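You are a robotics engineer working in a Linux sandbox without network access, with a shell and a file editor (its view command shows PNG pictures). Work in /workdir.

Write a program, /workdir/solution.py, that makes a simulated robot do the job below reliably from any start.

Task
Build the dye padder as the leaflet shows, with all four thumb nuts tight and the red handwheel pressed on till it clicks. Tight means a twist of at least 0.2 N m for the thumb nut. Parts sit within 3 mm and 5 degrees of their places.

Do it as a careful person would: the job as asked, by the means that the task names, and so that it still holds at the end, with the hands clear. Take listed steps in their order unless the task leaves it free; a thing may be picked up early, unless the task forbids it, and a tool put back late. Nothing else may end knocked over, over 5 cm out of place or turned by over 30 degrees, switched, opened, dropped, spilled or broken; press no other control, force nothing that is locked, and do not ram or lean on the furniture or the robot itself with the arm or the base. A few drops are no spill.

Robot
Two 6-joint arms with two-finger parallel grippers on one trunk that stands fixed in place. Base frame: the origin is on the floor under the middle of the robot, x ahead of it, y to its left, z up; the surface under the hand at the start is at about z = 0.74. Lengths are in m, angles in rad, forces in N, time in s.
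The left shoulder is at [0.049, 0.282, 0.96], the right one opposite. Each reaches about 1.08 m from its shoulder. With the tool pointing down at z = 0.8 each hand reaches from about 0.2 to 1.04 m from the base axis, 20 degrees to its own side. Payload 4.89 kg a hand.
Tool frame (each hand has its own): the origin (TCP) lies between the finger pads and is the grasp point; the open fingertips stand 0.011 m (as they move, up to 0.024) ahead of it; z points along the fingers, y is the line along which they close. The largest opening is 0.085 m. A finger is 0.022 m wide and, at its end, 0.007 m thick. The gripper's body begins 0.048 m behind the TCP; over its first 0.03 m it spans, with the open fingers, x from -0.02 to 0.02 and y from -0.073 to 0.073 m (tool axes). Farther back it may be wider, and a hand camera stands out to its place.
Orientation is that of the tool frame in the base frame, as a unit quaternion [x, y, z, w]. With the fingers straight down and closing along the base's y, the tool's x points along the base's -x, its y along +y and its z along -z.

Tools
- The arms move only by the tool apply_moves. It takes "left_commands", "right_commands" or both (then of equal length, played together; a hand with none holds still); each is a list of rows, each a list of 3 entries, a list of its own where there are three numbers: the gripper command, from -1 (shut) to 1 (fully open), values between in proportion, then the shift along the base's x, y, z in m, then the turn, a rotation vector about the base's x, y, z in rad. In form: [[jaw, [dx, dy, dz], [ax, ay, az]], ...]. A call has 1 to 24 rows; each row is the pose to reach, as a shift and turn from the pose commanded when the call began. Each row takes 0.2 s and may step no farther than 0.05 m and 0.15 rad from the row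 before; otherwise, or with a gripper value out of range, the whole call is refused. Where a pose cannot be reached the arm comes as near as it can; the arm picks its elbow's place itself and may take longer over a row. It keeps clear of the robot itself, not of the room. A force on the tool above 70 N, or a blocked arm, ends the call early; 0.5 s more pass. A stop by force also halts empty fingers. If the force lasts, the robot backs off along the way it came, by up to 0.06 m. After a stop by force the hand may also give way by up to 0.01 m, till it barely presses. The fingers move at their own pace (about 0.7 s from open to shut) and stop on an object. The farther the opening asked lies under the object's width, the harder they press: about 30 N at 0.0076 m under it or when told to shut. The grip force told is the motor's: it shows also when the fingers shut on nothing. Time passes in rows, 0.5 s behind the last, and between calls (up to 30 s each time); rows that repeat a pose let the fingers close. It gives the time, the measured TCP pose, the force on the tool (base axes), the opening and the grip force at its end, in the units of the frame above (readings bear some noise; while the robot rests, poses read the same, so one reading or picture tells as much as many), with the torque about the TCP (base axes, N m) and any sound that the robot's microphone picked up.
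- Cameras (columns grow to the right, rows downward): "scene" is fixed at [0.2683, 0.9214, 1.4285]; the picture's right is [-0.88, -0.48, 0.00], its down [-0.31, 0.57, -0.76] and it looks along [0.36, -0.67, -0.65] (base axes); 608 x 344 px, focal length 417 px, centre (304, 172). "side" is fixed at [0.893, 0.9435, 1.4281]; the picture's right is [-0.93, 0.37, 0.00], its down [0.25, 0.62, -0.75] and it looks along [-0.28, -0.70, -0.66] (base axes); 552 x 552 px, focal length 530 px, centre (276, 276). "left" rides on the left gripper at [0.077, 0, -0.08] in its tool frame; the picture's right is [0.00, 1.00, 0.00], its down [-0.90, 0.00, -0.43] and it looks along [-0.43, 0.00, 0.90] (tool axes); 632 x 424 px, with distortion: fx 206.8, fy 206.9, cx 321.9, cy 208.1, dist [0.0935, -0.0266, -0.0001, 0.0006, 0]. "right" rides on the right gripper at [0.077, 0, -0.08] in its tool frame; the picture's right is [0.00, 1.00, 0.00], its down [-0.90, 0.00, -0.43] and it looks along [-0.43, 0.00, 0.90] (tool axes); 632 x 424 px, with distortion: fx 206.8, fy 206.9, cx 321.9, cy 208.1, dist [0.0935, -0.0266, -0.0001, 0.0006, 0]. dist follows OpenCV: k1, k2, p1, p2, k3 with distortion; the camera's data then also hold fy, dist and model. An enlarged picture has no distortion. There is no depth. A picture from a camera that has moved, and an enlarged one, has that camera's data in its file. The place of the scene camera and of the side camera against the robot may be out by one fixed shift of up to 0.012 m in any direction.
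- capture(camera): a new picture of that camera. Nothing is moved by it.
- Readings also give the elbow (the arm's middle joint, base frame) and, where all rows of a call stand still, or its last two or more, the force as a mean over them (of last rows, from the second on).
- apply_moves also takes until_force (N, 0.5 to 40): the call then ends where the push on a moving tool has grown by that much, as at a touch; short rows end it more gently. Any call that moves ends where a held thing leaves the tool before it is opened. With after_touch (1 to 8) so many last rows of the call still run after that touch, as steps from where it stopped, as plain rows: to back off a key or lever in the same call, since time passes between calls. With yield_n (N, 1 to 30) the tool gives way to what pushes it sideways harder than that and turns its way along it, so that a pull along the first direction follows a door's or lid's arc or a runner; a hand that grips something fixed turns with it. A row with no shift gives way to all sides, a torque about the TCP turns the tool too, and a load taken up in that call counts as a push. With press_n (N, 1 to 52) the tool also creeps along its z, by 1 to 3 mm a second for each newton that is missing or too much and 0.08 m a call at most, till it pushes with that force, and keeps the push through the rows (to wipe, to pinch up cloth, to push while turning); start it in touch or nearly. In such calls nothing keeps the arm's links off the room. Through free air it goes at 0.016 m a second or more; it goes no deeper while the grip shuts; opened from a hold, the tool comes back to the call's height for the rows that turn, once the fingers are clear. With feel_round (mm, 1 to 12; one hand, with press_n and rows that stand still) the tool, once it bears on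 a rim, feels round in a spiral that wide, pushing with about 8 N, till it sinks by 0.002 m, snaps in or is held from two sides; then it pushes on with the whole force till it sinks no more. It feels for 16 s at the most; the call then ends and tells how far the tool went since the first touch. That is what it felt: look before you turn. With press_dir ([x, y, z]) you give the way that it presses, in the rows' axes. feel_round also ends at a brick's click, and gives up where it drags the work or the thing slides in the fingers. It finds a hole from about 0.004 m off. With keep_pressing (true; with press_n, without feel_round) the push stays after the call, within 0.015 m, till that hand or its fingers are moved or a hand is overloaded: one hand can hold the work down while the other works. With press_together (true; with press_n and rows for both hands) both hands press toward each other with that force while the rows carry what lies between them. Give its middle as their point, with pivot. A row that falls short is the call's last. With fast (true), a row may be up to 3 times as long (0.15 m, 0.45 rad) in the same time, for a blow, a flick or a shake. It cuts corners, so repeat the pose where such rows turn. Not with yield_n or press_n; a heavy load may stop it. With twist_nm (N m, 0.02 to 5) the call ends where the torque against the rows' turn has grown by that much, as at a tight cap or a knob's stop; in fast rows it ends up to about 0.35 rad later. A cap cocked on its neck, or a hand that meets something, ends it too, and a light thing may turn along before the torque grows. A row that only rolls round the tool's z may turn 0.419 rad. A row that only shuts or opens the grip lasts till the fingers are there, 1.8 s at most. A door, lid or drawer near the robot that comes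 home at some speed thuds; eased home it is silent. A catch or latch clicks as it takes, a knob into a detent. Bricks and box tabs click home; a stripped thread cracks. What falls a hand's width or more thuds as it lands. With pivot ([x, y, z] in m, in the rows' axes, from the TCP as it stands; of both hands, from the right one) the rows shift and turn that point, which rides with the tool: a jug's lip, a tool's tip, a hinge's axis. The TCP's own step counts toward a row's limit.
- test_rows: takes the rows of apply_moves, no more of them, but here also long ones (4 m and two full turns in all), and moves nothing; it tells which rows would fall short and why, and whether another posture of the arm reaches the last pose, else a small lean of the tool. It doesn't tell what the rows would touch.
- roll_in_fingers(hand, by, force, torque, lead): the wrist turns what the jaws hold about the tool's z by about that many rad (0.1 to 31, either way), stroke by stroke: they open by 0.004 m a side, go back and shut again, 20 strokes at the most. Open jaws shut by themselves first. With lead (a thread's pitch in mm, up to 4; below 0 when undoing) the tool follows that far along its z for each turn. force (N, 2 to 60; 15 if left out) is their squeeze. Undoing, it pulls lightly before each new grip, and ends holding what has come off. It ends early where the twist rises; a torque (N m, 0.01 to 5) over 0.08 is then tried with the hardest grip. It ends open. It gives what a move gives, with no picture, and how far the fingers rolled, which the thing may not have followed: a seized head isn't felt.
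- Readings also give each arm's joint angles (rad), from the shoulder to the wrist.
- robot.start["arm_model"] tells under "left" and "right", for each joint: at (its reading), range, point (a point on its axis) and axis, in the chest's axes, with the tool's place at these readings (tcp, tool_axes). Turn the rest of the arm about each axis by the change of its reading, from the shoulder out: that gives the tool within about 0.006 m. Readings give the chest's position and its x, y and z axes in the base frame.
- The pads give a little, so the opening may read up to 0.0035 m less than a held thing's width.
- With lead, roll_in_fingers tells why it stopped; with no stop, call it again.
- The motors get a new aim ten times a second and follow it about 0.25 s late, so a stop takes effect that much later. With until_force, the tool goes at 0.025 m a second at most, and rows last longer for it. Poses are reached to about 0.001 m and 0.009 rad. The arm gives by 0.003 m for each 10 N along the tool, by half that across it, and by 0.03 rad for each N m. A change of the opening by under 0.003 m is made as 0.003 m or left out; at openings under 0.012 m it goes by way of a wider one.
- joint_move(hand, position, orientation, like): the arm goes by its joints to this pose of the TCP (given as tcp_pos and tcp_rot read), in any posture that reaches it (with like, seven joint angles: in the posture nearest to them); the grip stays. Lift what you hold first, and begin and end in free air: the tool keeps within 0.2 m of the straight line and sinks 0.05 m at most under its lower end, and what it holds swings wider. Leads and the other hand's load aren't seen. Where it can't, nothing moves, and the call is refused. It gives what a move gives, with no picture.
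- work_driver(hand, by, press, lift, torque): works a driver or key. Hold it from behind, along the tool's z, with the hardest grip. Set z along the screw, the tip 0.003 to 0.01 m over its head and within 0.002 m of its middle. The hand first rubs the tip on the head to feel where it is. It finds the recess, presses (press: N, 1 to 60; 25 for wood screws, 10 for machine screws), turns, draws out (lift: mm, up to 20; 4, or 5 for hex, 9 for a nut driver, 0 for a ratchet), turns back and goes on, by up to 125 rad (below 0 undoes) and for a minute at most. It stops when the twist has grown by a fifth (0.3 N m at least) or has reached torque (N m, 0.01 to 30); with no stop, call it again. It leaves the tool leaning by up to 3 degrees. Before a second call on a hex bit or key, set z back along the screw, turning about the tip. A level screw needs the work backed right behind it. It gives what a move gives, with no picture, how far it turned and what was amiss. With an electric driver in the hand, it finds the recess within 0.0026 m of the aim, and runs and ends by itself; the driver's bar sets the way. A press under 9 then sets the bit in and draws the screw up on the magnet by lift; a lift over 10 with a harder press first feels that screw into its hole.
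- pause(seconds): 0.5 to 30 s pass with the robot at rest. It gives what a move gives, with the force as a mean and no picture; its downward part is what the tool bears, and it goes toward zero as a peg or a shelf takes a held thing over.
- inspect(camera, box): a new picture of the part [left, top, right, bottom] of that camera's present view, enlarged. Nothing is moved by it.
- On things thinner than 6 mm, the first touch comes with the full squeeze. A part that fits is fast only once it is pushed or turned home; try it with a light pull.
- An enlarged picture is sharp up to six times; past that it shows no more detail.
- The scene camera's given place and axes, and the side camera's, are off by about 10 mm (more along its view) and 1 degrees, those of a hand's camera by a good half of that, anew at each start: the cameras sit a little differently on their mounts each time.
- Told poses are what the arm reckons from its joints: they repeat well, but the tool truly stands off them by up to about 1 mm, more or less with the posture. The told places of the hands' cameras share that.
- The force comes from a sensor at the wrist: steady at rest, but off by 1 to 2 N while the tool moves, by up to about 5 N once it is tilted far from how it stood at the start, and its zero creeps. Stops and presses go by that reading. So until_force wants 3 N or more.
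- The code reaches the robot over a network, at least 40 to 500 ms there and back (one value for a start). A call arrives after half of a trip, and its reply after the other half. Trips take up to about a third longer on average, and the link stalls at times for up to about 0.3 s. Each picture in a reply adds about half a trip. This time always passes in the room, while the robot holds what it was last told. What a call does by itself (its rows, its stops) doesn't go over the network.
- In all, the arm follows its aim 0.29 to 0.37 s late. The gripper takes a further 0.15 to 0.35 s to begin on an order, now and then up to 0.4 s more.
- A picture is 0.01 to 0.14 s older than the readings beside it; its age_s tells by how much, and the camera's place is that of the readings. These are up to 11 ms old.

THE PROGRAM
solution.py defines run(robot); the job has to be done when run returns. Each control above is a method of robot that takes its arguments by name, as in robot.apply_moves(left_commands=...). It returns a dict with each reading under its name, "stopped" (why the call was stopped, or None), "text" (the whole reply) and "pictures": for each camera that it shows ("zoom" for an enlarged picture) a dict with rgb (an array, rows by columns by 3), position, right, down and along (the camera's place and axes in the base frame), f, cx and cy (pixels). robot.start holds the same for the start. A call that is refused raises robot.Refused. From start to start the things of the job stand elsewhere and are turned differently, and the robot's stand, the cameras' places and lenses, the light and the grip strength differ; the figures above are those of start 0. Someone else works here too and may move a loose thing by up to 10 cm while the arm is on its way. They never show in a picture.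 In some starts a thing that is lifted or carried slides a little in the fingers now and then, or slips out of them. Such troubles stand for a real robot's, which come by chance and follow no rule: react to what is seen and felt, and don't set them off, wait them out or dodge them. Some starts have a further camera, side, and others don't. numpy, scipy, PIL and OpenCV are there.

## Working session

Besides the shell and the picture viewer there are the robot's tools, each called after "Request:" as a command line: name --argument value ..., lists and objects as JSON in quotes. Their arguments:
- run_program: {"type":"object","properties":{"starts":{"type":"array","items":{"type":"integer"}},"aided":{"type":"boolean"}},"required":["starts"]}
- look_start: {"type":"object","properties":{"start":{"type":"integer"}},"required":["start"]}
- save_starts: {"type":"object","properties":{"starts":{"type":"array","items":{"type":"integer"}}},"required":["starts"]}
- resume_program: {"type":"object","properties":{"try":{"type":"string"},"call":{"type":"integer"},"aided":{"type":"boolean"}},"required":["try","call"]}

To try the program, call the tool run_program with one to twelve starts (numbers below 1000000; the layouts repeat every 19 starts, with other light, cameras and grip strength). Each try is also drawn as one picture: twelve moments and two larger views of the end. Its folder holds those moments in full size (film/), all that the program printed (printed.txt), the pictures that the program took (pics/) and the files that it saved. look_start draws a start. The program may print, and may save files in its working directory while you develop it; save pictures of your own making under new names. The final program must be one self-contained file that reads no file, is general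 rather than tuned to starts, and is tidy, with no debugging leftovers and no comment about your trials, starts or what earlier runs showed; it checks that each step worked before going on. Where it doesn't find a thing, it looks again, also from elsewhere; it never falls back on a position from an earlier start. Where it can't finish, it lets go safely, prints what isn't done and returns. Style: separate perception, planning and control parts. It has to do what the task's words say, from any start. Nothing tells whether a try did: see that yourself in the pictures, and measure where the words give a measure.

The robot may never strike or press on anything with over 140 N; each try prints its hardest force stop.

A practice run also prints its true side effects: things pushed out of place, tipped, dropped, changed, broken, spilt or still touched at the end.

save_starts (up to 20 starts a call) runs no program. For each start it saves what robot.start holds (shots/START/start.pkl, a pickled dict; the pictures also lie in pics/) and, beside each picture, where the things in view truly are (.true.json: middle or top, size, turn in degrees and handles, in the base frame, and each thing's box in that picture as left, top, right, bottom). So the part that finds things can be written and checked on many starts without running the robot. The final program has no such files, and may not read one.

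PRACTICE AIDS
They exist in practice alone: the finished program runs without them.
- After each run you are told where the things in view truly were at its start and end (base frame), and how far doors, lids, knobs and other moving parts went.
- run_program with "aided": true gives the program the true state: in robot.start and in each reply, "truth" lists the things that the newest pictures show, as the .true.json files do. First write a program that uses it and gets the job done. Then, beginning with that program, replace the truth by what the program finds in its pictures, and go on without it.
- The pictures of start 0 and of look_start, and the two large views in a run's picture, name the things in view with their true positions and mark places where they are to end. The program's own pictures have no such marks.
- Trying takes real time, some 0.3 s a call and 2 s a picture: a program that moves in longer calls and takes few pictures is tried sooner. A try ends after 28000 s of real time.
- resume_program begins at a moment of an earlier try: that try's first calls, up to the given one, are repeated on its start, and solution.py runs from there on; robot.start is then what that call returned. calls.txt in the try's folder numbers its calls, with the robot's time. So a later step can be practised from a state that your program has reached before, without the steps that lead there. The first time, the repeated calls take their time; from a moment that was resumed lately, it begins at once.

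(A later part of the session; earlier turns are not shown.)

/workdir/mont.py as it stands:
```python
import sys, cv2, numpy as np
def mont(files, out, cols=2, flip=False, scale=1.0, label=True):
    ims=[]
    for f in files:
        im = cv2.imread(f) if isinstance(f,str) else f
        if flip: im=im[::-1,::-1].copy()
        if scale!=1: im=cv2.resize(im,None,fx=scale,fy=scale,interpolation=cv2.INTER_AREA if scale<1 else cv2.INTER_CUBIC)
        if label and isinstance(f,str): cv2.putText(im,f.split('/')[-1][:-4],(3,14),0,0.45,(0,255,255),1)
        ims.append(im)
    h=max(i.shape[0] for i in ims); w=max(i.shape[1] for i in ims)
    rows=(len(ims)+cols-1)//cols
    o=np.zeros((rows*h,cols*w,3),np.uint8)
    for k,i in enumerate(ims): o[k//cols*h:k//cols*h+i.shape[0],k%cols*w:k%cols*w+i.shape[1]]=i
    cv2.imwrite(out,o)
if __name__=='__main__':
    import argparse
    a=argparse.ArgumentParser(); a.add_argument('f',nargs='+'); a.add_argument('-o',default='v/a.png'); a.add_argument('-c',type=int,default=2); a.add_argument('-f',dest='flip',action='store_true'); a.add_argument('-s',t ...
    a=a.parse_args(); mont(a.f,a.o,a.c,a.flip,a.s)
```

```bash
cd /workdir; cat src/30_pictures.py src/35_fit.py src/38_find.py
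```

```text
# ---------------------------------------------------------------------------------------------
# Perception: pictures and the hand cameras' true mounts
# ---------------------------------------------------------------------------------------------

class Picture:
    """An enlarged, undistorted picture of a hand camera."""

    def __init__(self, data, mount, white, opening):
        self.rgb, self.white = data["rgb"], white
        self.f = data["f"]
        self.lens = np.array([[self.f, 0, data["cx"] - 0.5], [0, self.f, data["cy"] - 0.5], [0, 0, 1]])
        axes = Rotation.from_matrix(np.c_[data["right"], data["down"], data["along"]]).as_matrix()
        self.tool = pose(data["position"], axes) @ inverse(CAMERA_MOUNT)
        self.opening = opening
        self.camera = self.tool @ mount
        self.eye = self.camera[:3, 3]
        self.matrix = self.lens @ inverse(self.camera)[:3]
        self.size = self.rgb.shape[1::-1]

    def project(self, points):
        q = points @ self.matrix[:, :3].T + self.matrix[:, 3]
        return q[..., :2] / np.maximum(q[..., 2:], 1e-3)

    def covers(self, pixels, margin=0):
        return np.all((pixels >= margin) & (pixels <= np.subtract(self.size, 1 + margin)), axis=-1)

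    def rays(self, pixels):
        return unit(np.c_[pixels, np.ones(len(pixels))] @ np.linalg.inv(self.matrix[:, :3]).T)

    def colour_share(self, colour):
        tones = cv2.resize(self.rgb, None, fx=0.5, fy=0.5, interpolation=cv2.INTER_AREA) / self.white.astype(np.float32)
        return cv2.resize(colour_share(tones, colour).astype(np.float32), self.size)

    def plan_view(self, image, corner, cell, shape):
        """An image of this picture, laid on the level plane through corner: rows go along x, columns along y."""
        to_pixels = self.matrix @ np.array([[0, cell, corner[0]], [cell, 0, corner[1]], [0, 0, corner[2]], [0, 0, 1]])
        return cv2.warpPerspective(image, to_pixels, shape[::-1], flags=cv2.INTER_LINEAR | cv2.WARP_INVERSE_MAP,
                                   borderMode=cv2.BORDER_REPLICATE), \
            cv2.warpPerspective(np.ones(image.shape[:2], np.uint8), to_pixels, shape[::-1],
                                flags=cv2.INTER_NEAREST | cv2.WARP_INVERSE_MAP) > 0


def grain(image, fine, coarse):
    """The fine pattern of an image, without its shading."""
    grey = np.log(cv2.cvtColor(image, cv2.COLOR_RGB2GRAY).astype(np.float32) + 20)
    return cv2.GaussianBlur(grey, (0, 0), fine) - cv2.GaussianBlur(grey, (0, 0), coarse)


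def match_patches(first, second, half=20, reach=26):
    """Places in one plan view and the places where they are found again in another."""
    (a, a_seen), (b, b_seen) = first, second
    a_seen = ndimage.minimum_filter(a_seen, 2 * half + 9, mode="constant")
    b_seen = ndimage.minimum_filter(b_seen, 2 * half + 29, mode="constant")
    wide, pairs = half + reach, []
    for i, j in itertools.product(range(wide, len(a) - wide, 24), repeat=2):
        if not (a_seen[i, j] and b_seen[i, j]):
            continue
        likeness = cv2.matchTemplate(b[i - wide:i + wide + 1, j - wide:j + wide + 1],
                                     a[i - half:i + half + 1, j - half:j + half + 1], cv2.TM_CCOEFF_NORMED)
        _, best, _, (col, row) = cv2.minMaxLoc(likeness)
        if best < 0.45 or min(row, col) < 3 or max(row, col) > 2 * reach - 3:
            continue
        q = likeness[row - 1:row + 2, col - 1:col + 2]
        mixed = (q[2, 2] + q[0, 0] - q[0, 2] - q[2, 0]) / 4
        bend = -np.array([[q[2, 1] + q[0, 1] - 2 * best, mixed], [mixed, q[1, 2] + q[1, 0] - 2 * best]])
        weak, strong = np.linalg.eigvalsh(bend)
        if weak > 0.25 * strong:
            rest = np.linalg.solve(bend, [(q[2, 1] - q[0, 1]) / 2, (q[1, 2] - q[1, 0]) / 2])
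            pairs.append([[i, j], [i + row - reach + rest[0], j + col - reach + rest[1]]])
    return np.array(pairs, float).reshape(-1, 2, 2)


def find_mount(pictures, middle):
    """The camera's place on the tool at which the table's grain falls alike in all pictures, or None."""
    cell, count = 0.7 * MM, 760
    corner = np.r_[middle[:2] - cell * count / 2, TABLE_Z]
    views = [p.plan_view(p.rgb, corner, cell, (count, count)) for p in pictures]
    views = [(grain(image, 1, 8), seen) for image, seen in views]
    owners, rays = [], []
    for pair in itertools.combinations(range(len(pictures)), 2):
        spots = corner + np.insert(match_patches(views[pair[0]], views[pair[1]]) * cell, 2, 0, axis=2)
        rays.append(np.stack([(spots[:, k] - pictures[n].eye) @ pictures[n].camera[:3, :3]
                              for k, n in enumerate(pair)], axis=1))
        owners += [pair] * len(spots)
    if len(owners) < 300:
        return None
    rays, owners = np.concatenate(rays), np.array(owners)
    told = np.array([p.camera for p in pictures])

    def gaps(x):
        cameras = (told @ pose(x[:3], rot(x[3:6])))[owners]
        ways, eyes = np.einsum("nkij,nkj->nki", cameras[..., :3, :3], rays), cameras[..., :3, 3]
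        spots = eyes + ways * (TABLE_Z + x[6] - eyes[..., 2:]) / ways[..., 2:]
        return (spots[:, 0] - spots[:, 1])[:, :2]

    x, leeway = np.zeros(7), np.r_[[0.01] * 3, [0.02] * 3, 0.001]
    for scale in np.array([8, 4, 2, 1, 0.6, 0.4, 0.4]) * MM:
        weight = 1 / (1 + (gaps(x) ** 2).sum(1, keepdims=True) / scale ** 2) / (0.004)
        x = least_squares(lambda x: np.r_[(gaps(x) * weight).ravel(), x / leeway], x, x_scale=MM, max_nfev=4).x
    if np.sum(np.linalg.norm(gaps(x), axis=1) < 0.6 * MM) < 250:
        return None
    return inverse(pictures[0].tool) @ told[0] @ pose(x[:3], rot(x[3:6]))


# ---------------------------------------------------------------------------------------------
# Perception: fitting a shape to the edges in pictures
# ---------------------------------------------------------------------------------------------

HUES = {"yellow": (-105, -63), "orange": (-63, -25), "red": (-25, 25), "blue": (100, 160), "green": (-178, -125)}


def ramp(value, zero, one):
    return np.clip((value - zero) / (one - zero), 0, 1)


def colour_share(tones, colour):
    """How surely each tone (the table's being white) is of that colour, from 0 to 1."""
    red, green, blue = np.moveaxis(np.log(tones + 0.02), -1, 0)
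    a, b = red - green, blue - green
    if colour == "black":
        return ramp(np.maximum(green, red), np.log(0.66), np.log(0.52)) * ramp(np.hypot(a, b), 0.3, 0.2)
    hue, (low, high) = np.degrees(np.arctan2(b, a)), HUES[colour]
    return ramp(np.hypot(a, b), 0.2, 0.35) * ramp(np.minimum(hue - low, high - hue), -3, 3)


def visible_outline(picture, thing, screens):
    """The thing's outline in the base frame, without what the fingers and the screening things hide."""
    points, across, border = thing.kind.shape.outline(apply(inverse(thing.pose), picture.eye))
    points, across = apply(thing.pose, points), across @ thing.pose[:3, :3].T
    seen = np.flatnonzero(picture.covers(picture.project(points), 4))
    in_picture, starts = len(seen), points + 3 * MM * unit(picture.eye - points)
    sight = thing.position - picture.eye
    hiders = [gripper(picture.tool, picture.opening, whole=False)]
    for other in screens:
        offset = other.position - picture.eye
        if other is not thing and np.linalg.norm(offset - np.clip(offset @ sight / (sight @ sight), 0, 1) * sight) \
                < other.kind.shape.radius + thing.kind.shape.radius:
            hiders.append(other)
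    for other in hiders:
        back = inverse(other.pose)
        seen = seen[~other.kind.shape.hides(apply(back, starts[seen]), apply(back, picture.eye), 0.8 * MM)]
    return points[seen], across[seen], border[seen], in_picture


def trace_edges(picture, thing, reach, screens):
    """For each outline point: the picture's edges on a short line across it, by offset and strength."""
    points, across, border, in_picture = visible_outline(picture, thing, screens)
    if len(points) < 3:
        return None
    pixel = np.linalg.norm(points - picture.eye, axis=1).mean() / picture.f
    step = max(0.8 * pixel, reach / 7)
    along = np.cross(across, unit(points - picture.eye))
    spots = (points[:, None, None] + np.arange(-9, 10)[:, None, None] * step * across[:, None, None]
             + np.array([-1.5, 0, 1.5])[:, None] * step * along[:, None, None])
    pixels = picture.project(spots).astype(np.float32).reshape(len(points), -1, 2)
    tones = cv2.remap(picture.rgb, pixels, None, cv2.INTER_LINEAR, borderMode=cv2.BORDER_REPLICATE)
    tones = tones.reshape(len(points), -1, 3, 3).mean(2) / picture.white
    slope = np.linalg.norm(tones[:, 2:] - tones[:, :-2], axis=2) / (tones.mean((1, 2))[:, None] + 0.25)
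    before, peak, after = slope[:, :-2], slope[:, 1:-1], slope[:, 2:]
    offsets = step * (np.arange(-7, 8) + np.clip((after - before) / (4 * peak - 2 * (before + after) + 1e-9), -1, 1))
    strength = (peak >= before) * (peak > after) * np.maximum(peak - 0.02, 0) / (peak + 0.08)
    if thing.kind.colour:
        share = colour_share(tones, thing.kind.colour)
        inner, outer = share[:, :-4], share[:, 4:]
        agrees = np.where(border[:, None], inner * (1 - 0.4 * outer), 0.6 * np.maximum(inner, outer))
        coloured = thing.kind.shape.is_coloured(apply(inverse(thing.pose), points))
        strength *= 0.25 + 0.75 * np.where(coloured[:, None], agrees, 0.6)
    return points, across, offsets, strength, np.full(len(points), np.hypot(0.5 * pixel, 0.25 * MM)), [in_picture]


def fit(thing, pictures, screens=(), reaches=(6, 3, 1.5), leeway=FREE, axes=np.eye(3)):
    """The thing moved to where its outline lies on the pictures' edges, with a score from 0 to 1 for the match.

    leeway tells how far it may shift along and turn about the given axes; reaches are in mm.
    """
    found = Thing(thing.kind, thing.pose)
    prior = np.kron(np.eye(2), axes.T) / leeway[:, None]
    for reach in np.multiply(reaches, MM):
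        traces = [t for t in (trace_edges(p, found, reach, screens) for p in pictures) if t]
        if not traces:
            return Thing(thing.kind, thing.pose)
        points, across, offsets, strength, blur, in_picture = (np.concatenate(column) for column in zip(*traces))
        levers = np.c_[across, np.cross(points - found.position, across)]
        drift, step, rows = difference(thing.pose, found.pose), np.zeros(6), np.arange(len(points))
        for window in np.array([0.7, 0.5, 0.35, 0.25, 0.2]) * reach:
            width = np.maximum(window, 1.2 * blur)
            match = strength * np.exp(-0.5 * ((offsets - (levers @ step)[:, None]) / width[:, None]) ** 2)
            best = match.argmax(1)
            weight = match[rows, best] / (4 * np.hypot(blur, window / 2) ** 2)
            step = np.linalg.solve(levers.T @ (levers * weight[:, None]) + prior.T @ prior,
                                   levers.T @ (weight * offsets[rows, best]) - prior.T @ prior @ drift)
        found.pose = nudged(found.pose, step)
    miss = (offsets - (levers @ step)[:, None]) / (1.5 * blur[:, None])
    found.score = np.sum((ramp(strength, 0, 0.45) * np.exp(-0.5 * miss ** 2)).max(1)) / (len(points) + 5)
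    found.seen = len(points) / in_picture.sum()
    return found


# ---------------------------------------------------------------------------------------------
# Perception: finding things on the table
# ---------------------------------------------------------------------------------------------

MAP_CORNER, MAP_CELL, MAP_SHAPE = np.array([0.15, -0.6, TABLE_Z]), 2.5 * MM, (400, 620)
MAP_POINTS = MAP_CORNER + MAP_CELL * np.moveaxis(np.indices(MAP_SHAPE + (1,))[..., 0], 0, -1)
GOOD_SCORE = 0.5
LEAFLET_HEIGHT = 0.275


def map_cells(points):
    cells = np.rint((points[..., :2] - MAP_CORNER[:2]) / MAP_CELL).astype(int)
    return np.clip(cells[..., 0], 0, MAP_SHAPE[0] - 1), np.clip(cells[..., 1], 0, MAP_SHAPE[1] - 1)


def stereo_points(first, second):
    """Points on what two pictures show whose cameras stood side by side along y."""
    first, second = sorted((first, second), key=lambda p: p.eye[1])
    cell, shape = 1.25 * MM, (480, 760)
    corner = np.r_[first.eye[:2] - [0.15, 0.45], TABLE_Z]
    (a, a_seen), (b, b_seen) = (p.plan_view(p.rgb, corner, cell, shape) for p in (first, second))
    a, b = (np.clip(128 + 900 * grain(image, 0.7, 6), 0, 255).astype(np.uint8) for image in (a, b))
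    matcher = cv2.StereoSGBM_create(-64, 240, 7, P1=400, P2=3200, disp12MaxDiff=1, preFilterCap=31, uniquenessRatio=12,
                                    speckleWindowSize=60, speckleRange=1, mode=cv2.STEREO_SGBM_MODE_SGBM_3WAY)
    slip = matcher.compute(a, b) / 16
    i, j = np.nonzero((slip > -50) & a_seen)
    shared = b_seen[i, np.clip(np.rint(j - slip[i, j]).astype(int), 0, shape[1] - 1)]
    i, j = i[shared], j[shared]
    ground = corner + cell * np.c_[i, j, 0 * i]
    rise = slip[i, j] * cell / (second.eye[1] - first.eye[1] + slip[i, j] * cell)
    return ground + (first.eye - ground) * rise[:, None]


def height_map(pairs):
    """The height of each map cell that at least two pairs of pictures agree on; zero where they do not."""
    layers = np.zeros((len(pairs),) + MAP_SHAPE, np.float32)
    for layer, pair in zip(layers, pairs):
        points = stereo_points(*pair)
        np.maximum.at(layer, map_cells(points), points[:, 2])
    layers = -np.sort(-layers, axis=0)
    return np.take_along_axis(layers, np.maximum((layers > 0).sum(0) // 2, 1)[None], axis=0)[0]


def best_views(pictures, point, count=6):
    """A few of the pictures that show the point, from ways as different as can be."""
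    pictures = [p for p in pictures if p.covers(p.project(point), 10)]
    sights = np.reshape([unit(p.eye - point) for p in pictures], (-1, 3))
    chosen = list(np.argsort(-sights[:, 2])[:1])
    while len(chosen) < min(count, len(pictures)):
        chosen.append(np.argmin((sights @ sights[chosen].T).max(1) - 0.1 * sights[:, 2]))
    return [pictures[n] for n in dict.fromkeys(chosen)]


def colour_votes(pictures, shares, corner, shape):
    """For each map cell from corner on: the part of the pictures showing it that have the colour there."""
    total, count = np.zeros(shape, np.float32), np.zeros(shape, np.float32)
    for picture, share in zip(pictures, shares):
        values, seen = picture.plan_view(share, corner, MAP_CELL, shape)
        total += values * seen
        count += seen
    return total / np.maximum(count, 2)


def guesses(kind, votes, corner, screens):
    """For each way that the kind can lie: its best pose in a block of votes, and how well that fills them."""
    lines = kind.shape.lines[kind.shape.convex & kind.shape.is_coloured(kind.shape.lines[:, 0])]
    lines = lines[::max(1, len(lines) // 70)]
    outward = unit(lines[:, 1] + lines[:, 2])
    probes = np.r_[lines[:, 0] - 2.5 * MM * outward, lines[:, 0] + 3.5 * MM * outward]
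    sign = np.repeat([1.0, -1.0], len(lines)) / len(lines)
    pad = int(kind.shape.radius / MAP_CELL) + 4
    padded = np.pad(votes, pad)
    strides = np.array(padded.strides) // padded.itemsize
    found = []
    for rest in kind.rests:
        height = -(kind.shape.hull @ rest[2]).min()
        solid = ndimage.uniform_filter(votes[:, :, int(height / MAP_CELL):][:, :, :4].max(2), 5)
        depth = ndimage.distance_transform_edt(solid > 0.5)
        spots = np.argwhere((depth > 0) & (depth >= min(0.7 * depth.max(), depth.max() - 1)))
        spots = spots[::max(1, len(spots) // 150)]
        if not len(spots):
            continue
        floor = floor_at(corner + MAP_CELL * np.r_[spots.mean(0), 0], screens)[2] - TABLE_Z
        cells = np.c_[spots, np.full(len(spots), round((floor + height) / MAP_CELL))]
        upright = kind.is_round and abs(rest[2, 2]) > 0.99
        options = []
        for yaw in np.linspace(0, 2 * np.pi, 1 if upright else max(12, int(kind.shape.radius / MM)), endpoint=False):
            turn = rot(yaw * EZ) @ rest
            offsets = np.rint(probes @ turn.T / MAP_CELL).astype(int) @ strides
            fill = padded.ravel()[((cells + pad) @ strides)[:, None] + offsets] @ sign
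            options.append((fill.max(), Thing(kind, pose(corner + MAP_CELL * cells[fill.argmax()], turn))))
        found.append(max(options, key=lambda option: option[0]))
    return found


def both_ways(thing):
    """The thing as it is and, unless that looks the same, turned half round the vertical."""
    turned = Thing(thing.kind, nudged(thing.pose, np.r_[0, 0, 0, np.pi * EZ]))
    return [thing] if turned.misfit(thing.pose)[1] < 0.3 else [thing, turned]


def is_possible(thing, others):
    """Whether the thing rests near the table, in full view, without reaching into it or into another thing."""
    points = thing.hull()
    if not TABLE_Z - 4 * MM < points[:, 2].min() < TABLE_Z + 30 * MM or thing.seen < 0.35:
        return False
    return all(thing.gap(other, 0) > -3.5 * MM for other in others)


def explain_blob(kinds, votes, corner, pictures, screens):
    """The things that make up one patch of colour, taken out of its votes one after the other."""
    points = corner + MAP_CELL * np.moveaxis(np.indices(votes.shape), 0, -1)
    found = []
    for _ in range(5):
        area = np.sum(votes.max(2) > 0.5) * MAP_CELL ** 2
        options = [option for kind in kinds if area > np.prod(np.sort(kind.shape.half)[::2])
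                   for option in guesses(kind, votes, corner, screens)]
        enough = max([0.15] + [0.6 * fill for fill, _ in options])
        fits = [fit(way, best_views(pictures, way.position), screens + found)
                for fill, guess in options if fill > enough for way in both_ways(guess)]
        fits = [thing for thing in fits if thing.score > GOOD_SCORE and is_possible(thing, screens + found)]
        if not fits:
            break
        found.append(max(fits, key=lambda thing: thing.score + 3 * thing.kind.shape.radius))
        shape = found[-1].kind.shape
        inside = np.abs(apply(inverse(found[-1].pose), points) - shape.middle)
        taken = np.all(inside < shape.half + 3 * MM + 0.1 * shape.radius, axis=-1)
        votes = votes * ~taken.any(2, keepdims=True)
    return found


def find_coloured(kinds, pictures, region, screens):
    """Things of the given kinds, all of one colour, within a region of the map."""
    shares = [p.colour_share(kinds[0].colour) for p in pictures]
    seeds = np.max([colour_votes(pictures, shares, MAP_CORNER + up * MM * EZ, MAP_SHAPE) for up in (12, 30)], axis=0)
    labels, _ = ndimage.label(ndimage.binary_dilation(ndimage.binary_opening((seeds > 0.6) & region), iterations=3))
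    found = []
    for number, window in enumerate(ndimage.find_objects(labels), 1):
        inside, corner = labels[window] == number, MAP_POINTS[window][0, 0]
        near = [n for n, p in enumerate(pictures) if p.covers(p.project(MAP_POINTS[window][::4, ::4])).any()]
        votes = np.stack([colour_votes([pictures[n] for n in near], [shares[n] for n in near],
                                       corner + up * MAP_CELL * EZ, inside.shape) for up in range(38)], axis=2)
        found += explain_blob(kinds, ramp(votes, 0.4, 0.9) * inside[..., None], corner, pictures, screens + found)
    return found


def edge_field(pictures, height):
    """For each map cell at that height: the strength of its edge, with twice the edge's angle as its phase."""
    total, count = np.zeros(MAP_SHAPE + (2,), np.float32), np.zeros(MAP_SHAPE, np.float32)
    for picture in pictures:
        covered = np.argwhere(picture.covers(picture.project(MAP_POINTS[::8, ::8] + height * EZ))) * 8
        if len(covered) < 50:
            continue
        window = tuple(slice(low, high) for low, high in zip(covered.min(0), covered.max(0)))
        rows, columns = count[window].shape
        grey = np.log(cv2.cvtColor(picture.rgb, cv2.COLOR_RGB2GRAY).astype(np.float32) + 20)
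        view, seen = picture.plan_view(grey, MAP_POINTS[window][0, 0] + [-MAP_CELL / 4, -MAP_CELL / 4, height],
                                       MAP_CELL / 2, (2 * rows, 2 * columns))
        x, y = cv2.Sobel(view, -1, 0, 1, scale=0.25), cv2.Sobel(view, -1, 1, 0, scale=0.25)
        field = np.dstack([x * x - y * y, 2 * x * y]) / (x * x + y * y + 0.06 ** 2)[..., None]
        total[window] += cv2.resize(field, (columns, rows), interpolation=cv2.INTER_AREA) * seen[::2, ::2, None]
        count[window] += seen[::2, ::2]
    return cv2.GaussianBlur(total / np.maximum(count, 2)[..., None], (0, 0), 0.7).view(np.complex64)[..., 0]


def floor_at(spot, things):
    """The point over a spot of the table on which something would lie there."""
    column = np.r_[spot[:2], TABLE_Z] + np.arange(0, 0.02, 0.5 * MM)[:, None] * EZ
    solid = [n for thing in things for n in np.flatnonzero(thing.distance(column) < 0.1 * MM)]
    return column[max(solid, default=0)]


def edge_pattern(kind):
    """Where a level thing has edges, seen from above: places, the ways across them, and their weights."""
    if kind.is_round:
        radius, _, half = kind.shape.half
        along, aside = np.meshgrid(np.arange(-half - 0.02, half + 0.02, MAP_CELL), np.arange(-5, 6) * radius / 2)
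        weights = np.where((np.abs(along) < half) & (np.abs(aside) < 1.6 * radius), 1.0, -0.7)
        return np.c_[along.ravel(), aside.ravel(), 0 * along.ravel()], np.full(along.size, np.pi / 2), weights.ravel()
    points, across, _ = kind.shape.outline(10 * EZ)
    low = np.abs(points[:, 2] - np.median(points[:, 2])) < 7 * MM
    return points[low], heading(across[low].T), np.ones(low.sum())


def find_by_edges(kind, height, pictures, region, screens, tries):
    """Things of a kind without a colour of its own that lie level, with their outline that high over the table."""
    points, angles, weights = edge_pattern(kind)
    spectrum = fft.fft2(edge_field(pictures, height) * (region & ~known_edges(screens)))
    best, best_yaw = np.zeros(MAP_SHAPE, np.float32), np.zeros(MAP_SHAPE)
    for yaw in np.arange(0, np.pi if len(kind.alike) > 1 else 2 * np.pi, 3 * MM / kind.shape.radius):
        cells = np.rint(points @ rot(yaw * EZ).T / MAP_CELL).astype(int)
        template = np.zeros(MAP_SHAPE, np.complex64)
        np.add.at(template, (cells[:, 0], cells[:, 1]), weights * np.exp(2j * (angles + yaw)))
        likeness = fft.ifft2(spectrum * fft.fft2(template).conj()).real
        best_yaw[likeness > best] = yaw
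        best = np.maximum(best, likeness)
    best *= region
    peaks = np.argwhere((best == ndimage.maximum_filter(best, 7)) & (best > 0.3 * best.max()))
    fits = []
    for i, j in sorted(peaks.tolist(), key=lambda cell: -best[tuple(cell)])[:tries]:
        place = floor_at(MAP_POINTS[i, j], screens) - (kind.shape.hull @ kind.rests[0][2]).min() * EZ
        guess, views = Thing(kind, pose(place, rot(best_yaw[i, j] * EZ) @ kind.rests[0])), best_views(pictures, place, 8)
        fits += [(best[i, j], fit(way, views, screens, (5, 3, 2), kind.leeway)) for way in both_ways(guess)]
    found = []
    for _, thing in sorted(fits, key=lambda pair: -pair[0] * pair[1].score):
        if thing.score > 0.8 * GOOD_SCORE and is_possible(thing, screens + found):
            found.append(thing)
    return found


def find_leaflet(heights):
    """The heights of the leaflet's board and of the room behind it; zero elsewhere."""
    tall = heights > TABLE_Z + 0.055
    labels, count = ndimage.label(ndimage.binary_closing(tall, iterations=2))
    widths = [window[1].stop - window[1].start for window in ndimage.find_objects(labels)]
    if not count or max(widths) * MAP_CELL < 0.25:
        return np.zeros(MAP_SHAPE)
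    board = tall & (labels == 1 + np.argmax(widths))
    x, y, z = *MAP_POINTS[board][:, :2].T, heights[board] - TABLE_Z
    plane = least_squares(lambda c: c[0] + c[1] * y + c[2] * z - x, [x.min(), 0, 0.5], loss="cauchy", f_scale=2 * MM)
    left, right = np.percentile(y[np.abs(plane.fun) < 3 * MM], [99.5, 0.5])
    rise = (MAP_POINTS[..., 0] - plane.x[0] - plane.x[1] * MAP_POINTS[..., 1]) / plane.x[2]
    behind = (rise > 0) & (np.abs(MAP_POINTS[..., 1] - (left + right) / 2) < (left - right) / 2 + 5 * MM)
    return behind * (TABLE_Z + np.minimum(rise, LEAFLET_HEIGHT))


def table_top(heights):
    """The map cells that the table covers."""
    labels, _ = ndimage.label(ndimage.binary_opening(np.abs(heights - TABLE_Z) < 4 * MM, iterations=2))
    sizes = np.bincount(labels.ravel())
    bare = (labels > 0) & (sizes[labels] * MAP_CELL ** 2 > 0.02)
    if not bare.any():
        raise Trouble("the table is not to be seen")
    outline = cv2.convexHull(cv2.findNonZero(bare.astype(np.uint8)))
    return ~within(cv2.fillConvexPoly(np.zeros(MAP_SHAPE, np.uint8), outline, 1) == 0, 12 * MM)


def find_parts(kinds, pictures, region, known):
    """The parts of those kinds that lie in the region, beside the known things."""
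    found = []
    for colour in dict.fromkeys(kind.colour for kind in kinds if kind.colour):
        found += find_coloured([kind for kind in PARTS if kind.colour == colour], pictures, region, known + found)
    if BAR in kinds:
        found += find_by_edges(BAR, 0.012, pictures, region, known + found, 6)[:1]
    return sorted(found, key=lambda thing: -thing.score)


def within(cells, margin):
    return cv2.distanceTransform((cells == 0).astype(np.uint8), cv2.DIST_L2, 5) * MAP_CELL <= margin


def footprint(things, margin=0.0):
    """The map cells under the things."""
    covered = np.zeros(MAP_SHAPE, np.uint8)
    for thing in things:
        cells = np.column_stack(map_cells(thing.hull())[::-1]).astype(np.int32)
        cv2.fillConvexPoly(covered, cv2.convexHull(cells), 1)
    return within(covered, margin)


def known_edges(things):
    """The map cells whose edges the things account for."""
    covered = footprint([thing for thing in things if thing.kind.colour and thing.kind is not TROUGH])
    for thing in things:
        covered[map_cells(thing.hull())] = True
    return within(covered, 7 * MM)
```

```bash
cd /workdir; cat lib.py; for s in 0 1006 2 3 5 10; do echo == $s; grep -E "left -?[0-9.]+ force|TROUBLE|CHECKPOINT" runs/013_start$s/trace.txt | sed -e 's/force//' | tr '\n' ';' | cut -c1-2600; echo; done
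```

```text
import glob, time, pickle, json, sys
from mont import mont
import numpy as np, cv2
def _load(g, upto='99'):
    for f in sorted(glob.glob('/workdir/src/[0-9]*.py')):
        if f.split('/')[-1][:2] <= upto: exec(compile(open(f).read(), f, 'exec'), g)
_load(globals())
np.set_printoptions(precision=2, suppress=True, linewidth=200)
def loadlog(d):
    L = pickle.load(open(d + '/log.pkl', 'rb'))
    for p in L: p['rgb'] = cv2.imdecode(p['rgb'], 1)
    return L
def truth(s):
    return json.load(open(f'/workdir/shots/{s % 19}/pics/000_scene.true.json'))['things']
def pictures(run, s, tag=None, cal=None):
    L = loadlog(f'/workdir/runs/{run}_start{s}'); cal = cal or pickle.load(open(f'/workdir/cal{run}.pkl', 'rb')); out = []
    white = {h: np.median([np.median(p['rgb'].reshape(-1, 3), 0) for p in L if p['tag'] == 'cal' and p['hand'] == h], 0) for h in ('left', 'right')}
    for p in L:
        if tag is None or p['tag'] == tag:
            M = cal[s, p['hand']]
            if M.shape != (4, 4): M = CAMERA_MOUNT @ pose(M[:3], rot(M[3:6]))
            q = Picture(p, M, white[p['hand']], p['width']); q.tag = p['tag']; q.hand = p['hand']; out.append(q)
    return out
def overlay(p, things, screens=(), k=2, crop=True, gamma=0.8, pad=12):
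    im = cv2.resize(np.clip(255 * (p.rgb[:, :, ::-1] / 255.) ** gamma, 0, 255).astype(np.uint8), None, fx=k, fy=k, interpolation=cv2.INTER_CUBIC); U = []
    for t in things:
        X, _, b, _ = visible_outline(p, t, screens); u = (p.project(X) + .5) * k - .5; U.append(u)
        for (x, y), bb in zip(u, b): cv2.circle(im, (int(x * 8), int(y * 8)), 8, (255, 0, 255) if bb else (255, 255, 0), -1, cv2.LINE_AA, 3)
    U = np.concatenate(U) if U else []
    if crop and len(U):
        lo = np.maximum(U.min(0) - pad * k, 0).astype(int); hi = (U.max(0) + pad * k).astype(int); im = im[lo[1]:hi[1], lo[0]:hi[0]]
    return im.copy()
def tile(ims, out, W=1600, H=None):
    if H: ims = [cv2.resize(i, None, fx=H / i.shape[0], fy=H / i.shape[0], interpolation=cv2.INTER_AREA if H < i.shape[0] else cv2.INTER_CUBIC) for i in ims]
    rows = [[]]
    for i in ims:
        i = i[:, :W]
        if sum(j.shape[1] + 2 for j in rows[-1]) + i.shape[1] > W: rows.append([])
        rows[-1].append(i)
    rows = [r for r in rows if r]
    o = np.zeros((sum(max(i.shape[0] for i in r) + 2 for r in rows), max(sum(i.shape[1] + 2 for i in r) for r in rows), 3), np.uint8); y = 0
    for r in rows:
        x = 0
        for i in r: o[y:y + i.shape[0], x:x + i.shape[1]] = i; x += i.shape[1] + 2
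        y += max(i.shape[0] for i in r) + 2
    cv2.imwrite(out, o)
def label(im, text):
    cv2.putText(im, text, (2, 11), 0, .42, (0, 0, 0), 3); cv2.putText(im, text, (2, 11), 0, .42, (0, 255, 255), 1); return im
KINDS={k.name:k for k in PARTS+[BASE,TRAY,PEG_TRAY,SADDLE_TRAY]}
def save_scene(sc,f):
    enc=lambda t:(t.kind.name,t.pose,t.score)
    pickle.dump(dict(table=sc.table,ground=sc.ground.astype(np.float32),base=enc(sc.base),trays=[enc(t) for t in sc.trays],loose=[enc(t) for t in sc.loose],n=len(sc.filled)),open(f,'wb'))
def load_scene(f):
    d=pickle.load(open(f,'rb')); sc=Scene()
    def dec(e): t=Thing(KINDS[e[0]],e[1]); t.score=e[2]; return t
    sc.table=d['table']; sc.ground=d['ground']; sc.high_ground=highest_around(sc.ground,.05); sc.base=dec(d['base']); sc.trays=[dec(e) for e in d['trays']]; sc.loose=[dec(e) for e in d['loose']]; sc.filled=LEAFLET[:d['n']]
    return sc
def dec(e):
    if not e: return None
    t=Thing(KINDS[e[0]],e[1]); t.score=e[2]; return t
def runpics(run, want=None):
    f=open(f'/workdir/runs/{run}/pics.pkl','rb'); out=[]
    while True:
        try: d=pickle.load(f)
        except Exception: return out
        if want and not want(d): continue
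        d['rgb']=cv2.imdecode(d['rgb'],1); p=Picture(d,d['mount'],d['white'],d['width'])
        p.tags,p.hand,p.call,p.held=d['tags'],d['hand'],d['call'],dec(d['held']); sc=p.scene=Scene(); s=d['scene']
        sc.base=dec(s['base']); sc.trays=[dec(e) for e in s['trays']]; sc.loose=[dec(e) for e in s['loose']]; sc.filled=LEAFLET[:s['n']]
        p.carried=p.held and Thing(p.held.kind,p.tool@p.held.pose); out.append(p)
== 0
CHECKPOINT 114 surveyed filled 0;CHECKPOINT 135 drawn filled 0;trough: left -1.5  [-1.5 -1.5  4.6];CHECKPOINT 164  filled 1;dip bar: left 1.6  [-0.4 -0.3  0.9];dip bar: left 1.4  [ 0.1 -0.2  0.5];CHECKPOINT 192  filled 2;bottom block: left -1.5  [-0.7 -1.6  5.2];TROUBLE 217 the right arm was held up: it fell short;CHECKPOINT 217 trouble filled 3;CHECKPOINT 297 surveyed filled 3;CHECKPOINT 297 drawn filled 3;bottom block: left 110.4  [0.2 1.3 2.8];bottom block: left 110.4  [0.4 1.5 2.6];bottom block: left 110.3  [ 1.  -1.1  2.1];bottom block: left 110.4  [0.5 1.  2.5];bottom block: left 110.5  [0.7 0.9 2.4];bottom block: left -1.5  [-0.3  0.3  4.4];TROUBLE 346 there is no clear way for the arm;CHECKPOINT 346 trouble filled 4;TROUBLE 346 there is no clear way for the arm;CHECKPOINT 346 trouble filled 4;TROUBLE 346 there is no clear way for the arm;CHECKPOINT 346 trouble filled 4;CHECKPOINT 346 failed filled 4;

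== 1006
CHECKPOINT 114 surveyed filled 0;CHECKPOINT 135 drawn filled 0;trough: left -1.5  [-0.2  1.6 -0.2];CHECKPOINT 163  filled 1;dip bar: left 1.7  [0.2 0.8 0. ];dip bar: left 1.7  [-0.2  0.3  0.2];dip bar: left 1.9  [ 0.3  1.4 -1. ];dip bar: left 1.7  [-0.5  1.1  0.3];dip bar: left 1.7  [0.4 0.9 0.2];dip bar: left 1.8  [ 0.  -0.2 -0.1];dip bar: left 1.7  [-0.5  0.9 -0.6];dip bar: left 1.6  [ 0.   0.5 -0.1];dip bar: left 1.6  [-1.8  3.5  0. ];dip bar: left 1.7  [ 0.7  0.9 -0.7];dip bar: left 1.5  [-0.8  0.7 -0.3];CHECKPOINT 209  filled 2;bottom block: left 110.3  [-0.4  0.1  0.3];bottom block: left 110.3  [-0.8  0.6  1. ];bottom block: left 0.4  [0.6 0.7 0.2];CHECKPOINT 239  filled 3;TROUBLE 239 no bottom block is to be seen;CHECKPOINT 239 trouble filled 3;CHECKPOINT 319 surveyed filled 3;CHECKPOINT 319 drawn filled 3;TROUBLE 319 no bottom block is to be seen;CHECKPOINT 319 trouble filled 3;CHECKPOINT 399 surveyed filled 3;CHECKPOINT 399 drawn filled 3;TROUBLE 399 no bottom block is to be seen;CHECKPOINT 399 trouble filled 3;CHECKPOINT 479 surveyed filled 3;CHECKPOINT 479 drawn filled 3;TROUBLE 479 no bottom block is to be seen;CHECKPOINT 479 trouble filled 3;

== 2
CHECKPOINT 114 surveyed filled 0;CHECKPOINT 135 drawn filled 0;trough: left -1.5  [-1.8  0.4  1. ];CHECKPOINT 163  filled 1;dip bar: left 1.6  [ 0.1  0.2 -0.1];dip bar: left 1.6  [ 0.2 -0.1  0.3];dip bar: left 1.6  [ 2.1  3.1 -0.3];dip bar: left 1.7  [0.5 0.3 1.1];dip bar: left 1.6  [0.9 1.  0.1];dip bar: left 1.6  [0.7 0.5 0.3];dip bar: left 1.6  [0.  0.1 0.3];dip bar: left 1.8  [0.7 1.  0.7];dip bar: left 1.6  [0.9 4.7 0.5];dip bar: left 1.6  [0.1 1.  0. ];dip bar: left 1.6  [ 1.2  5.  -0.3];dip bar: left 1.7  [ 0.4  0.3 -0.2];dip bar: left 1.7  [ 0.2 -0.1  0.1];dip bar: left 1.4  [2.7 2.2 0.3];CHECKPOINT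 215  filled 2;bottom block: left -1.5  [-0.5 -0.1  1.7];CHECKPOINT 243  filled 3;bottom block: left 4.1  [-0.1 -1.3  1.3];bottom block: left 4.0  [ 0.2 -0.7  0.5];bottom block: left 4.0  [ 0.1 -1.8  1.5];bottom block: left 4.2  [-3.2 -3.5  1. ];bottom block: left 4.2  [-4.2 -3.5  1.1];bottom block: left 4.2  [-2.4 -4.   1.3];bottom block: left 4.4  [-2.6 -4.3 -0.9];bottom block: left 4.1  [-0.2 -1.5  0.8];bottom block: left 3.9  [ 0.7 -1.2  1.4];bottom block: left 4.4  [-0.4 -6.1  0. ];bottom block: left 4.2  [-2.6 -3.8  0.7];bottom block: left 4.2  [ 0.  -6.2  0.4];bottom block: left 5.5  [-4.7 -5.2  1.2];bottom block: left 4.1  [-0.8 -6.2  1.9];TROUBLE 289 the bottom block does not go home;CHECKPOINT 289 trouble filled 3;CHECKPOINT 378 surveyed filled 3;CHECKPOINT 378 drawn filled 3;TROUBLE 384 the bottom block is no longer where it was seen;CHECKPOINT 384 trouble filled 3;CHECKPOINT 464 surveyed filled 3;CHECKPOINT 464 drawn filled 3;TROUBLE 464 no bottom block is to be seen;CHECKPOINT 464 trouble filled 3;CHECKPOINT 544 surveyed filled 3;CHECKPOINT 544 drawn filled 3;TROUBLE 544 no bottom block is to be seen;CHECKPOINT 544 trouble filled 3;

== 3
CHECKPOINT 114 surveyed filled 0;CHECKPOINT 135 drawn filled 0;trough: left 1.8  [ 0.6 -1.7  0.7];trough: left -1.5  [ 0.4 -4.2  5.6];CHECKPOINT 167  filled 1;TROUBLE 173 the dip bar is no longer where it was seen;CHECKPOINT 173 trouble filled 1;CHECKPOINT 252 surveyed filled 1;CHECKPOINT 252 drawn filled 1;dip bar: left 1.4  [ 1.2 -1.2  0.3];CHECKPOINT 280  filled 2;bottom block: left 110.4  [ 0.7 -0.6  0.1];bottom block: left 110.4  [ 1.6 -0.4  1.1];bottom block: left 110.4  [ 1.6 -0.5 -0.5];bottom block: left 110.3  [ 1.5 -0.9 -0.4];bottom block: left 110.4  [ 1.4 -0.2  0.3];bottom block: left 110.5  [ 1.1 -1.3  0.3];bottom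 block: left 110.2  [ 3.6  1.1 -0.8];bottom block: left 109.9  [ 1.5 -1.  -0.5];bottom block: left 110.6  [ 2.2 -3.9  0.1];bottom block: left 109.9  [ 1.3 -0.5 -0.7];bottom block: left 110.3  [ 3.8  1.4 -0.2];bottom block: left 69.7  [-0.5  2.7 -2. ];bottom block: left 71.5  [ 2.7  4.2 -2.6];bottom block: left 0.2  [ 0.4 -1.  -0.3];CHECKPOINT 332  filled 3;bottom block: left 111.0  [ 0.8 -1.5  0.3];bottom block: left 111.0  [ 1.3 -1.2  0.8];bottom block: left 0.5  [ 0.9 -0.4  0. ];CHECKPOINT 362  filled 4;black roller: left -1.5  [ 1.5 -0.9 -0.7];CHECKPOINT 389  filled 5;double block: left 74.9  [ 1.  -0.3  0.7];double block: left 74.9  [1.6 0.4 0.4];double block: left 74.2  [ 1.5 -0.5 -1.2];double block: left 74.8  [ 0.4 -0.9 -0.7];double block: left 74.8  [ 0.9  0.6 -0.6];double block: left 0.9  [-2.5  2.9  0.4];CHECKPOINT 425  filled 6;double block: left -1.5  [-0.2 -1.6  4.4];CHECKPOINT 453  filled 7;orange roller: left 0.9  [ 0.7 -0.7 -3.9];CHECKPOINT 481  filled 8;cap block: left -1.5  [-1.  -1.6  5.6];CHECKPOINT 526  filled 9;TROUBLE 551 the cap block is no longer where it was seen;CHECKPOINT 551 trouble filled 9;CHECKPOINT 631 surveyed filled 9;CHECKPOINT 631 drawn filled 9;cap block: left 32.4  [ 0.2 -1.4 -0.5];cap block: left 12.8  [ 3.   1.4 -1.6];cap block: left 12.5  [ 0.6 -1.1 -0.4];cap block: left -1.5  [2.9 4.  2.8];CHECKPOINT 665  filled 10;TROUBLE 677 the fingers did not close on the spring buffer;CHECKPOINT 677 trouble filled 10;CHECKPOINT 758 surveyed filled 10;CHECKPOINT 758 drawn filled 10;TROUBLE 770 the fingers did not close on the spring buffer;CHECKPOINT 770 trouble filled 10;

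== 5
CHECKPOINT 114 surveyed filled 0;CHECKPOINT 136 drawn filled 0;trough: left -1.5  [0.  0.9 0.7];CHECKPOINT 164  filled 1;dip bar: left 1.4  [0.  0.6 0.9];CHECKPOINT 191  filled 2;bottom block: left -1.5  [-3.7 -1.2  4.5];CHECKPOINT 219  filled 3;bottom block: left -1.5  [-1.8  0.7  6.3];CHECKPOINT 247  filled 4;black roller: left -1.5  [ 0.3 -0.2 -0.7];CHECKPOINT 274  filled 5;double block: left 92.4  [0.  0.  1.5];double block: left 92.4  [-0.1 -0.2  1.1];double block: left 0.4  [-0.9 -0.5  0.9];CHECKPOINT 304  filled 6;double block: left 91.0  [-2.6 -1.5 -1.6];double block: left 92.1  [-1.3 -0.8  0.2];double block: left 93.8  [-0.8 -0.2  0.6];double block: left 93.6  [-0.1  0.3  1.1];double block: left 93.8  [-0.8  0.3  0.7];double block: left 73.9  [-2.2 -1.9 -1.7];double block: left 74.2  [-1.4 -0.3 -0.3];double block: left 75.7  [-1.7  0.3 -0.1];double block: left 74.5  [-2.7 -1.5 -1.9];double block: left 75.7  [-0.8 -0.7  1. ];double block: left 64.1  [-1.3 -0.4 -0.9];double block: left 2.7  [-0.2 -0.7  0.5];double block: left 3.7  [-0.6 -1.1 -1. ];double block: left 1.4  [-0.9  0.5  0.2];CHECKPOINT 356  filled 7;orange roller: left 5.1  [-0.2 -0.1 -1.6];orange roller: left 5.0  [-0.7  0.7 -1.6];orange roller: left 3.6  [-1.3  0.8 -1.7];orange roller: left 1.2  [-0.5 -0.1 -2.1];CHECKPOINT 388  filled 8;cap block: left 32.3  [ 1.1  1.6 -1.6];cap block: left 12.0  [ 2.5  3.  -1.1];cap block: left -1.5  [5.7 7.7 3.7];CHECKPOINT 417  filled 9;cap block: left -1.5  [-0.2 -0.5  2.5];CHECKPOINT 442  filled 10;TROUBLE 454 the fingers did not close on the spring buffer;CHECKPOINT 454 trouble filled 10;CHECKPOINT 535 surveyed filled 10;CHECKPOINT 535 drawn filled 10;TROUBLE 547 the fingers did not close on the spring buffer;CHECKPOINT 547 trouble filled 10;CHECKPOINT 628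 surveyed filled 10;CHECKPOINT 628 drawn filled 10;spring buffer: left 30.7  [0.6 0.  1.6];spring buffer: left 30.8  [0.2 0.2 1.6];spring buffer: left 30.7  [-0.1 -0.8  1. ];spring buffer: left 30.7  [0.7 0.2 1.8];spring buffer: left 30.3  [ 0.2 -0.5  0.1];spring buffer: left 30.6  [ 0.3 -0.2  1.2];spring buffer: left 29.0  [0.3 0.3 1.1];spring buffer: left 30.7  [0.6 0.1 1.2];spring buffer: left 30.7  [ 0.  -0.2  1.5];spring buffer: left 30.7  [0.7 0.4 1.2];spring buffer: left 29.2  [-1.2  2.2  0. ];spring buffer: left 30.9  [0.4 0.4 0.6];spring buffer: left 28.6  [ 0.6  0.  -0.8];spring buffer: left 30.7  [0.5 0.2 0.7];TROUBLE 688 the spring buffer does not go home;CHECKPOINT 688 trouble filled 10;CHECKPOINT 776 surveyed filled 10;CHECKPOINT 776 drawn filled 10;spring buffer: left 29.3  [2.

== 10
CHECKPOINT 114 surveyed filled 0;CHECKPOINT 136 drawn filled 0;trough: left -1.5  [0.2 0.5 0. ];CHECKPOINT 164  filled 1;dip bar: left 1.0  [0.5 0.9 1.1];CHECKPOINT 191  filled 2;bottom block: left 110.2  [-0.4 -0.1  1. ];bottom block: left 110.2  [-0.7 -0.5  1.6];bottom block: left 110.5  [0.4 0.3 0.1];bottom block: left 110.4  [ 0.8 -1.8  0.3];bottom block: left 110.4  [-0.5 -0.3  0.9];bottom block: left 110.2  [ 1.3 -2.4  0.2];bottom block: left 110.2  [-1.6 -3.5  0.8];bottom block: left 110.1  [ 0.7 -3.5  0. ];bottom block: left 110.0  [ 3.3 -2.5 -0.2];bottom block: left 110.4  [ 1.8 -4.2 -0.4];bottom block: left 110.0  [ 0.1 -0.7  1.8];bottom block: left 110.1  [ 2.4 -4.8 -1.3];bottom block: left 110.2  [-1.5 -2.6  0.2];bottom block: left 109.9  [-0.1 -0.2  0.1];TROUBLE 234 the bottom block does not go home;CHECKPOINT 234 trouble filled 2;CHECKPOINT 322 surveyed filled 2;CHECKPOINT 322 drawn filled 2;bottom block: left 127.3  [0.  1.6 0.4];bottom block: left 109.8  [0.9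 2.8 1.4];bottom block: left 109.8  [3.  2.8 1.6];bottom block: left 109.8  [ 3.1 -0.7  1.1];bottom block: left 109.7  [ 3.1 -0.9  2. ];bottom block: left 110.8  [-0.6  0.6  0. ];bottom block: left -1.5  [-0.8  0.9  2.5];CHECKPOINT 377  filled 3;TROUBLE 377 no bottom block is to be seen;CHECKPOINT 377 trouble filled 3;CHECKPOINT 457 surveyed filled 3;CHECKPOINT 457 drawn filled 3;TROUBLE 457 no bottom block is to be seen;CHECKPOINT 457 trouble filled 3;CHECKPOINT 537 surveyed filled 3;CHECKPOINT 537 drawn filled 3;TROUBLE 537 no bottom block is to be seen;CHECKPOINT 537 trouble filled 3;
```

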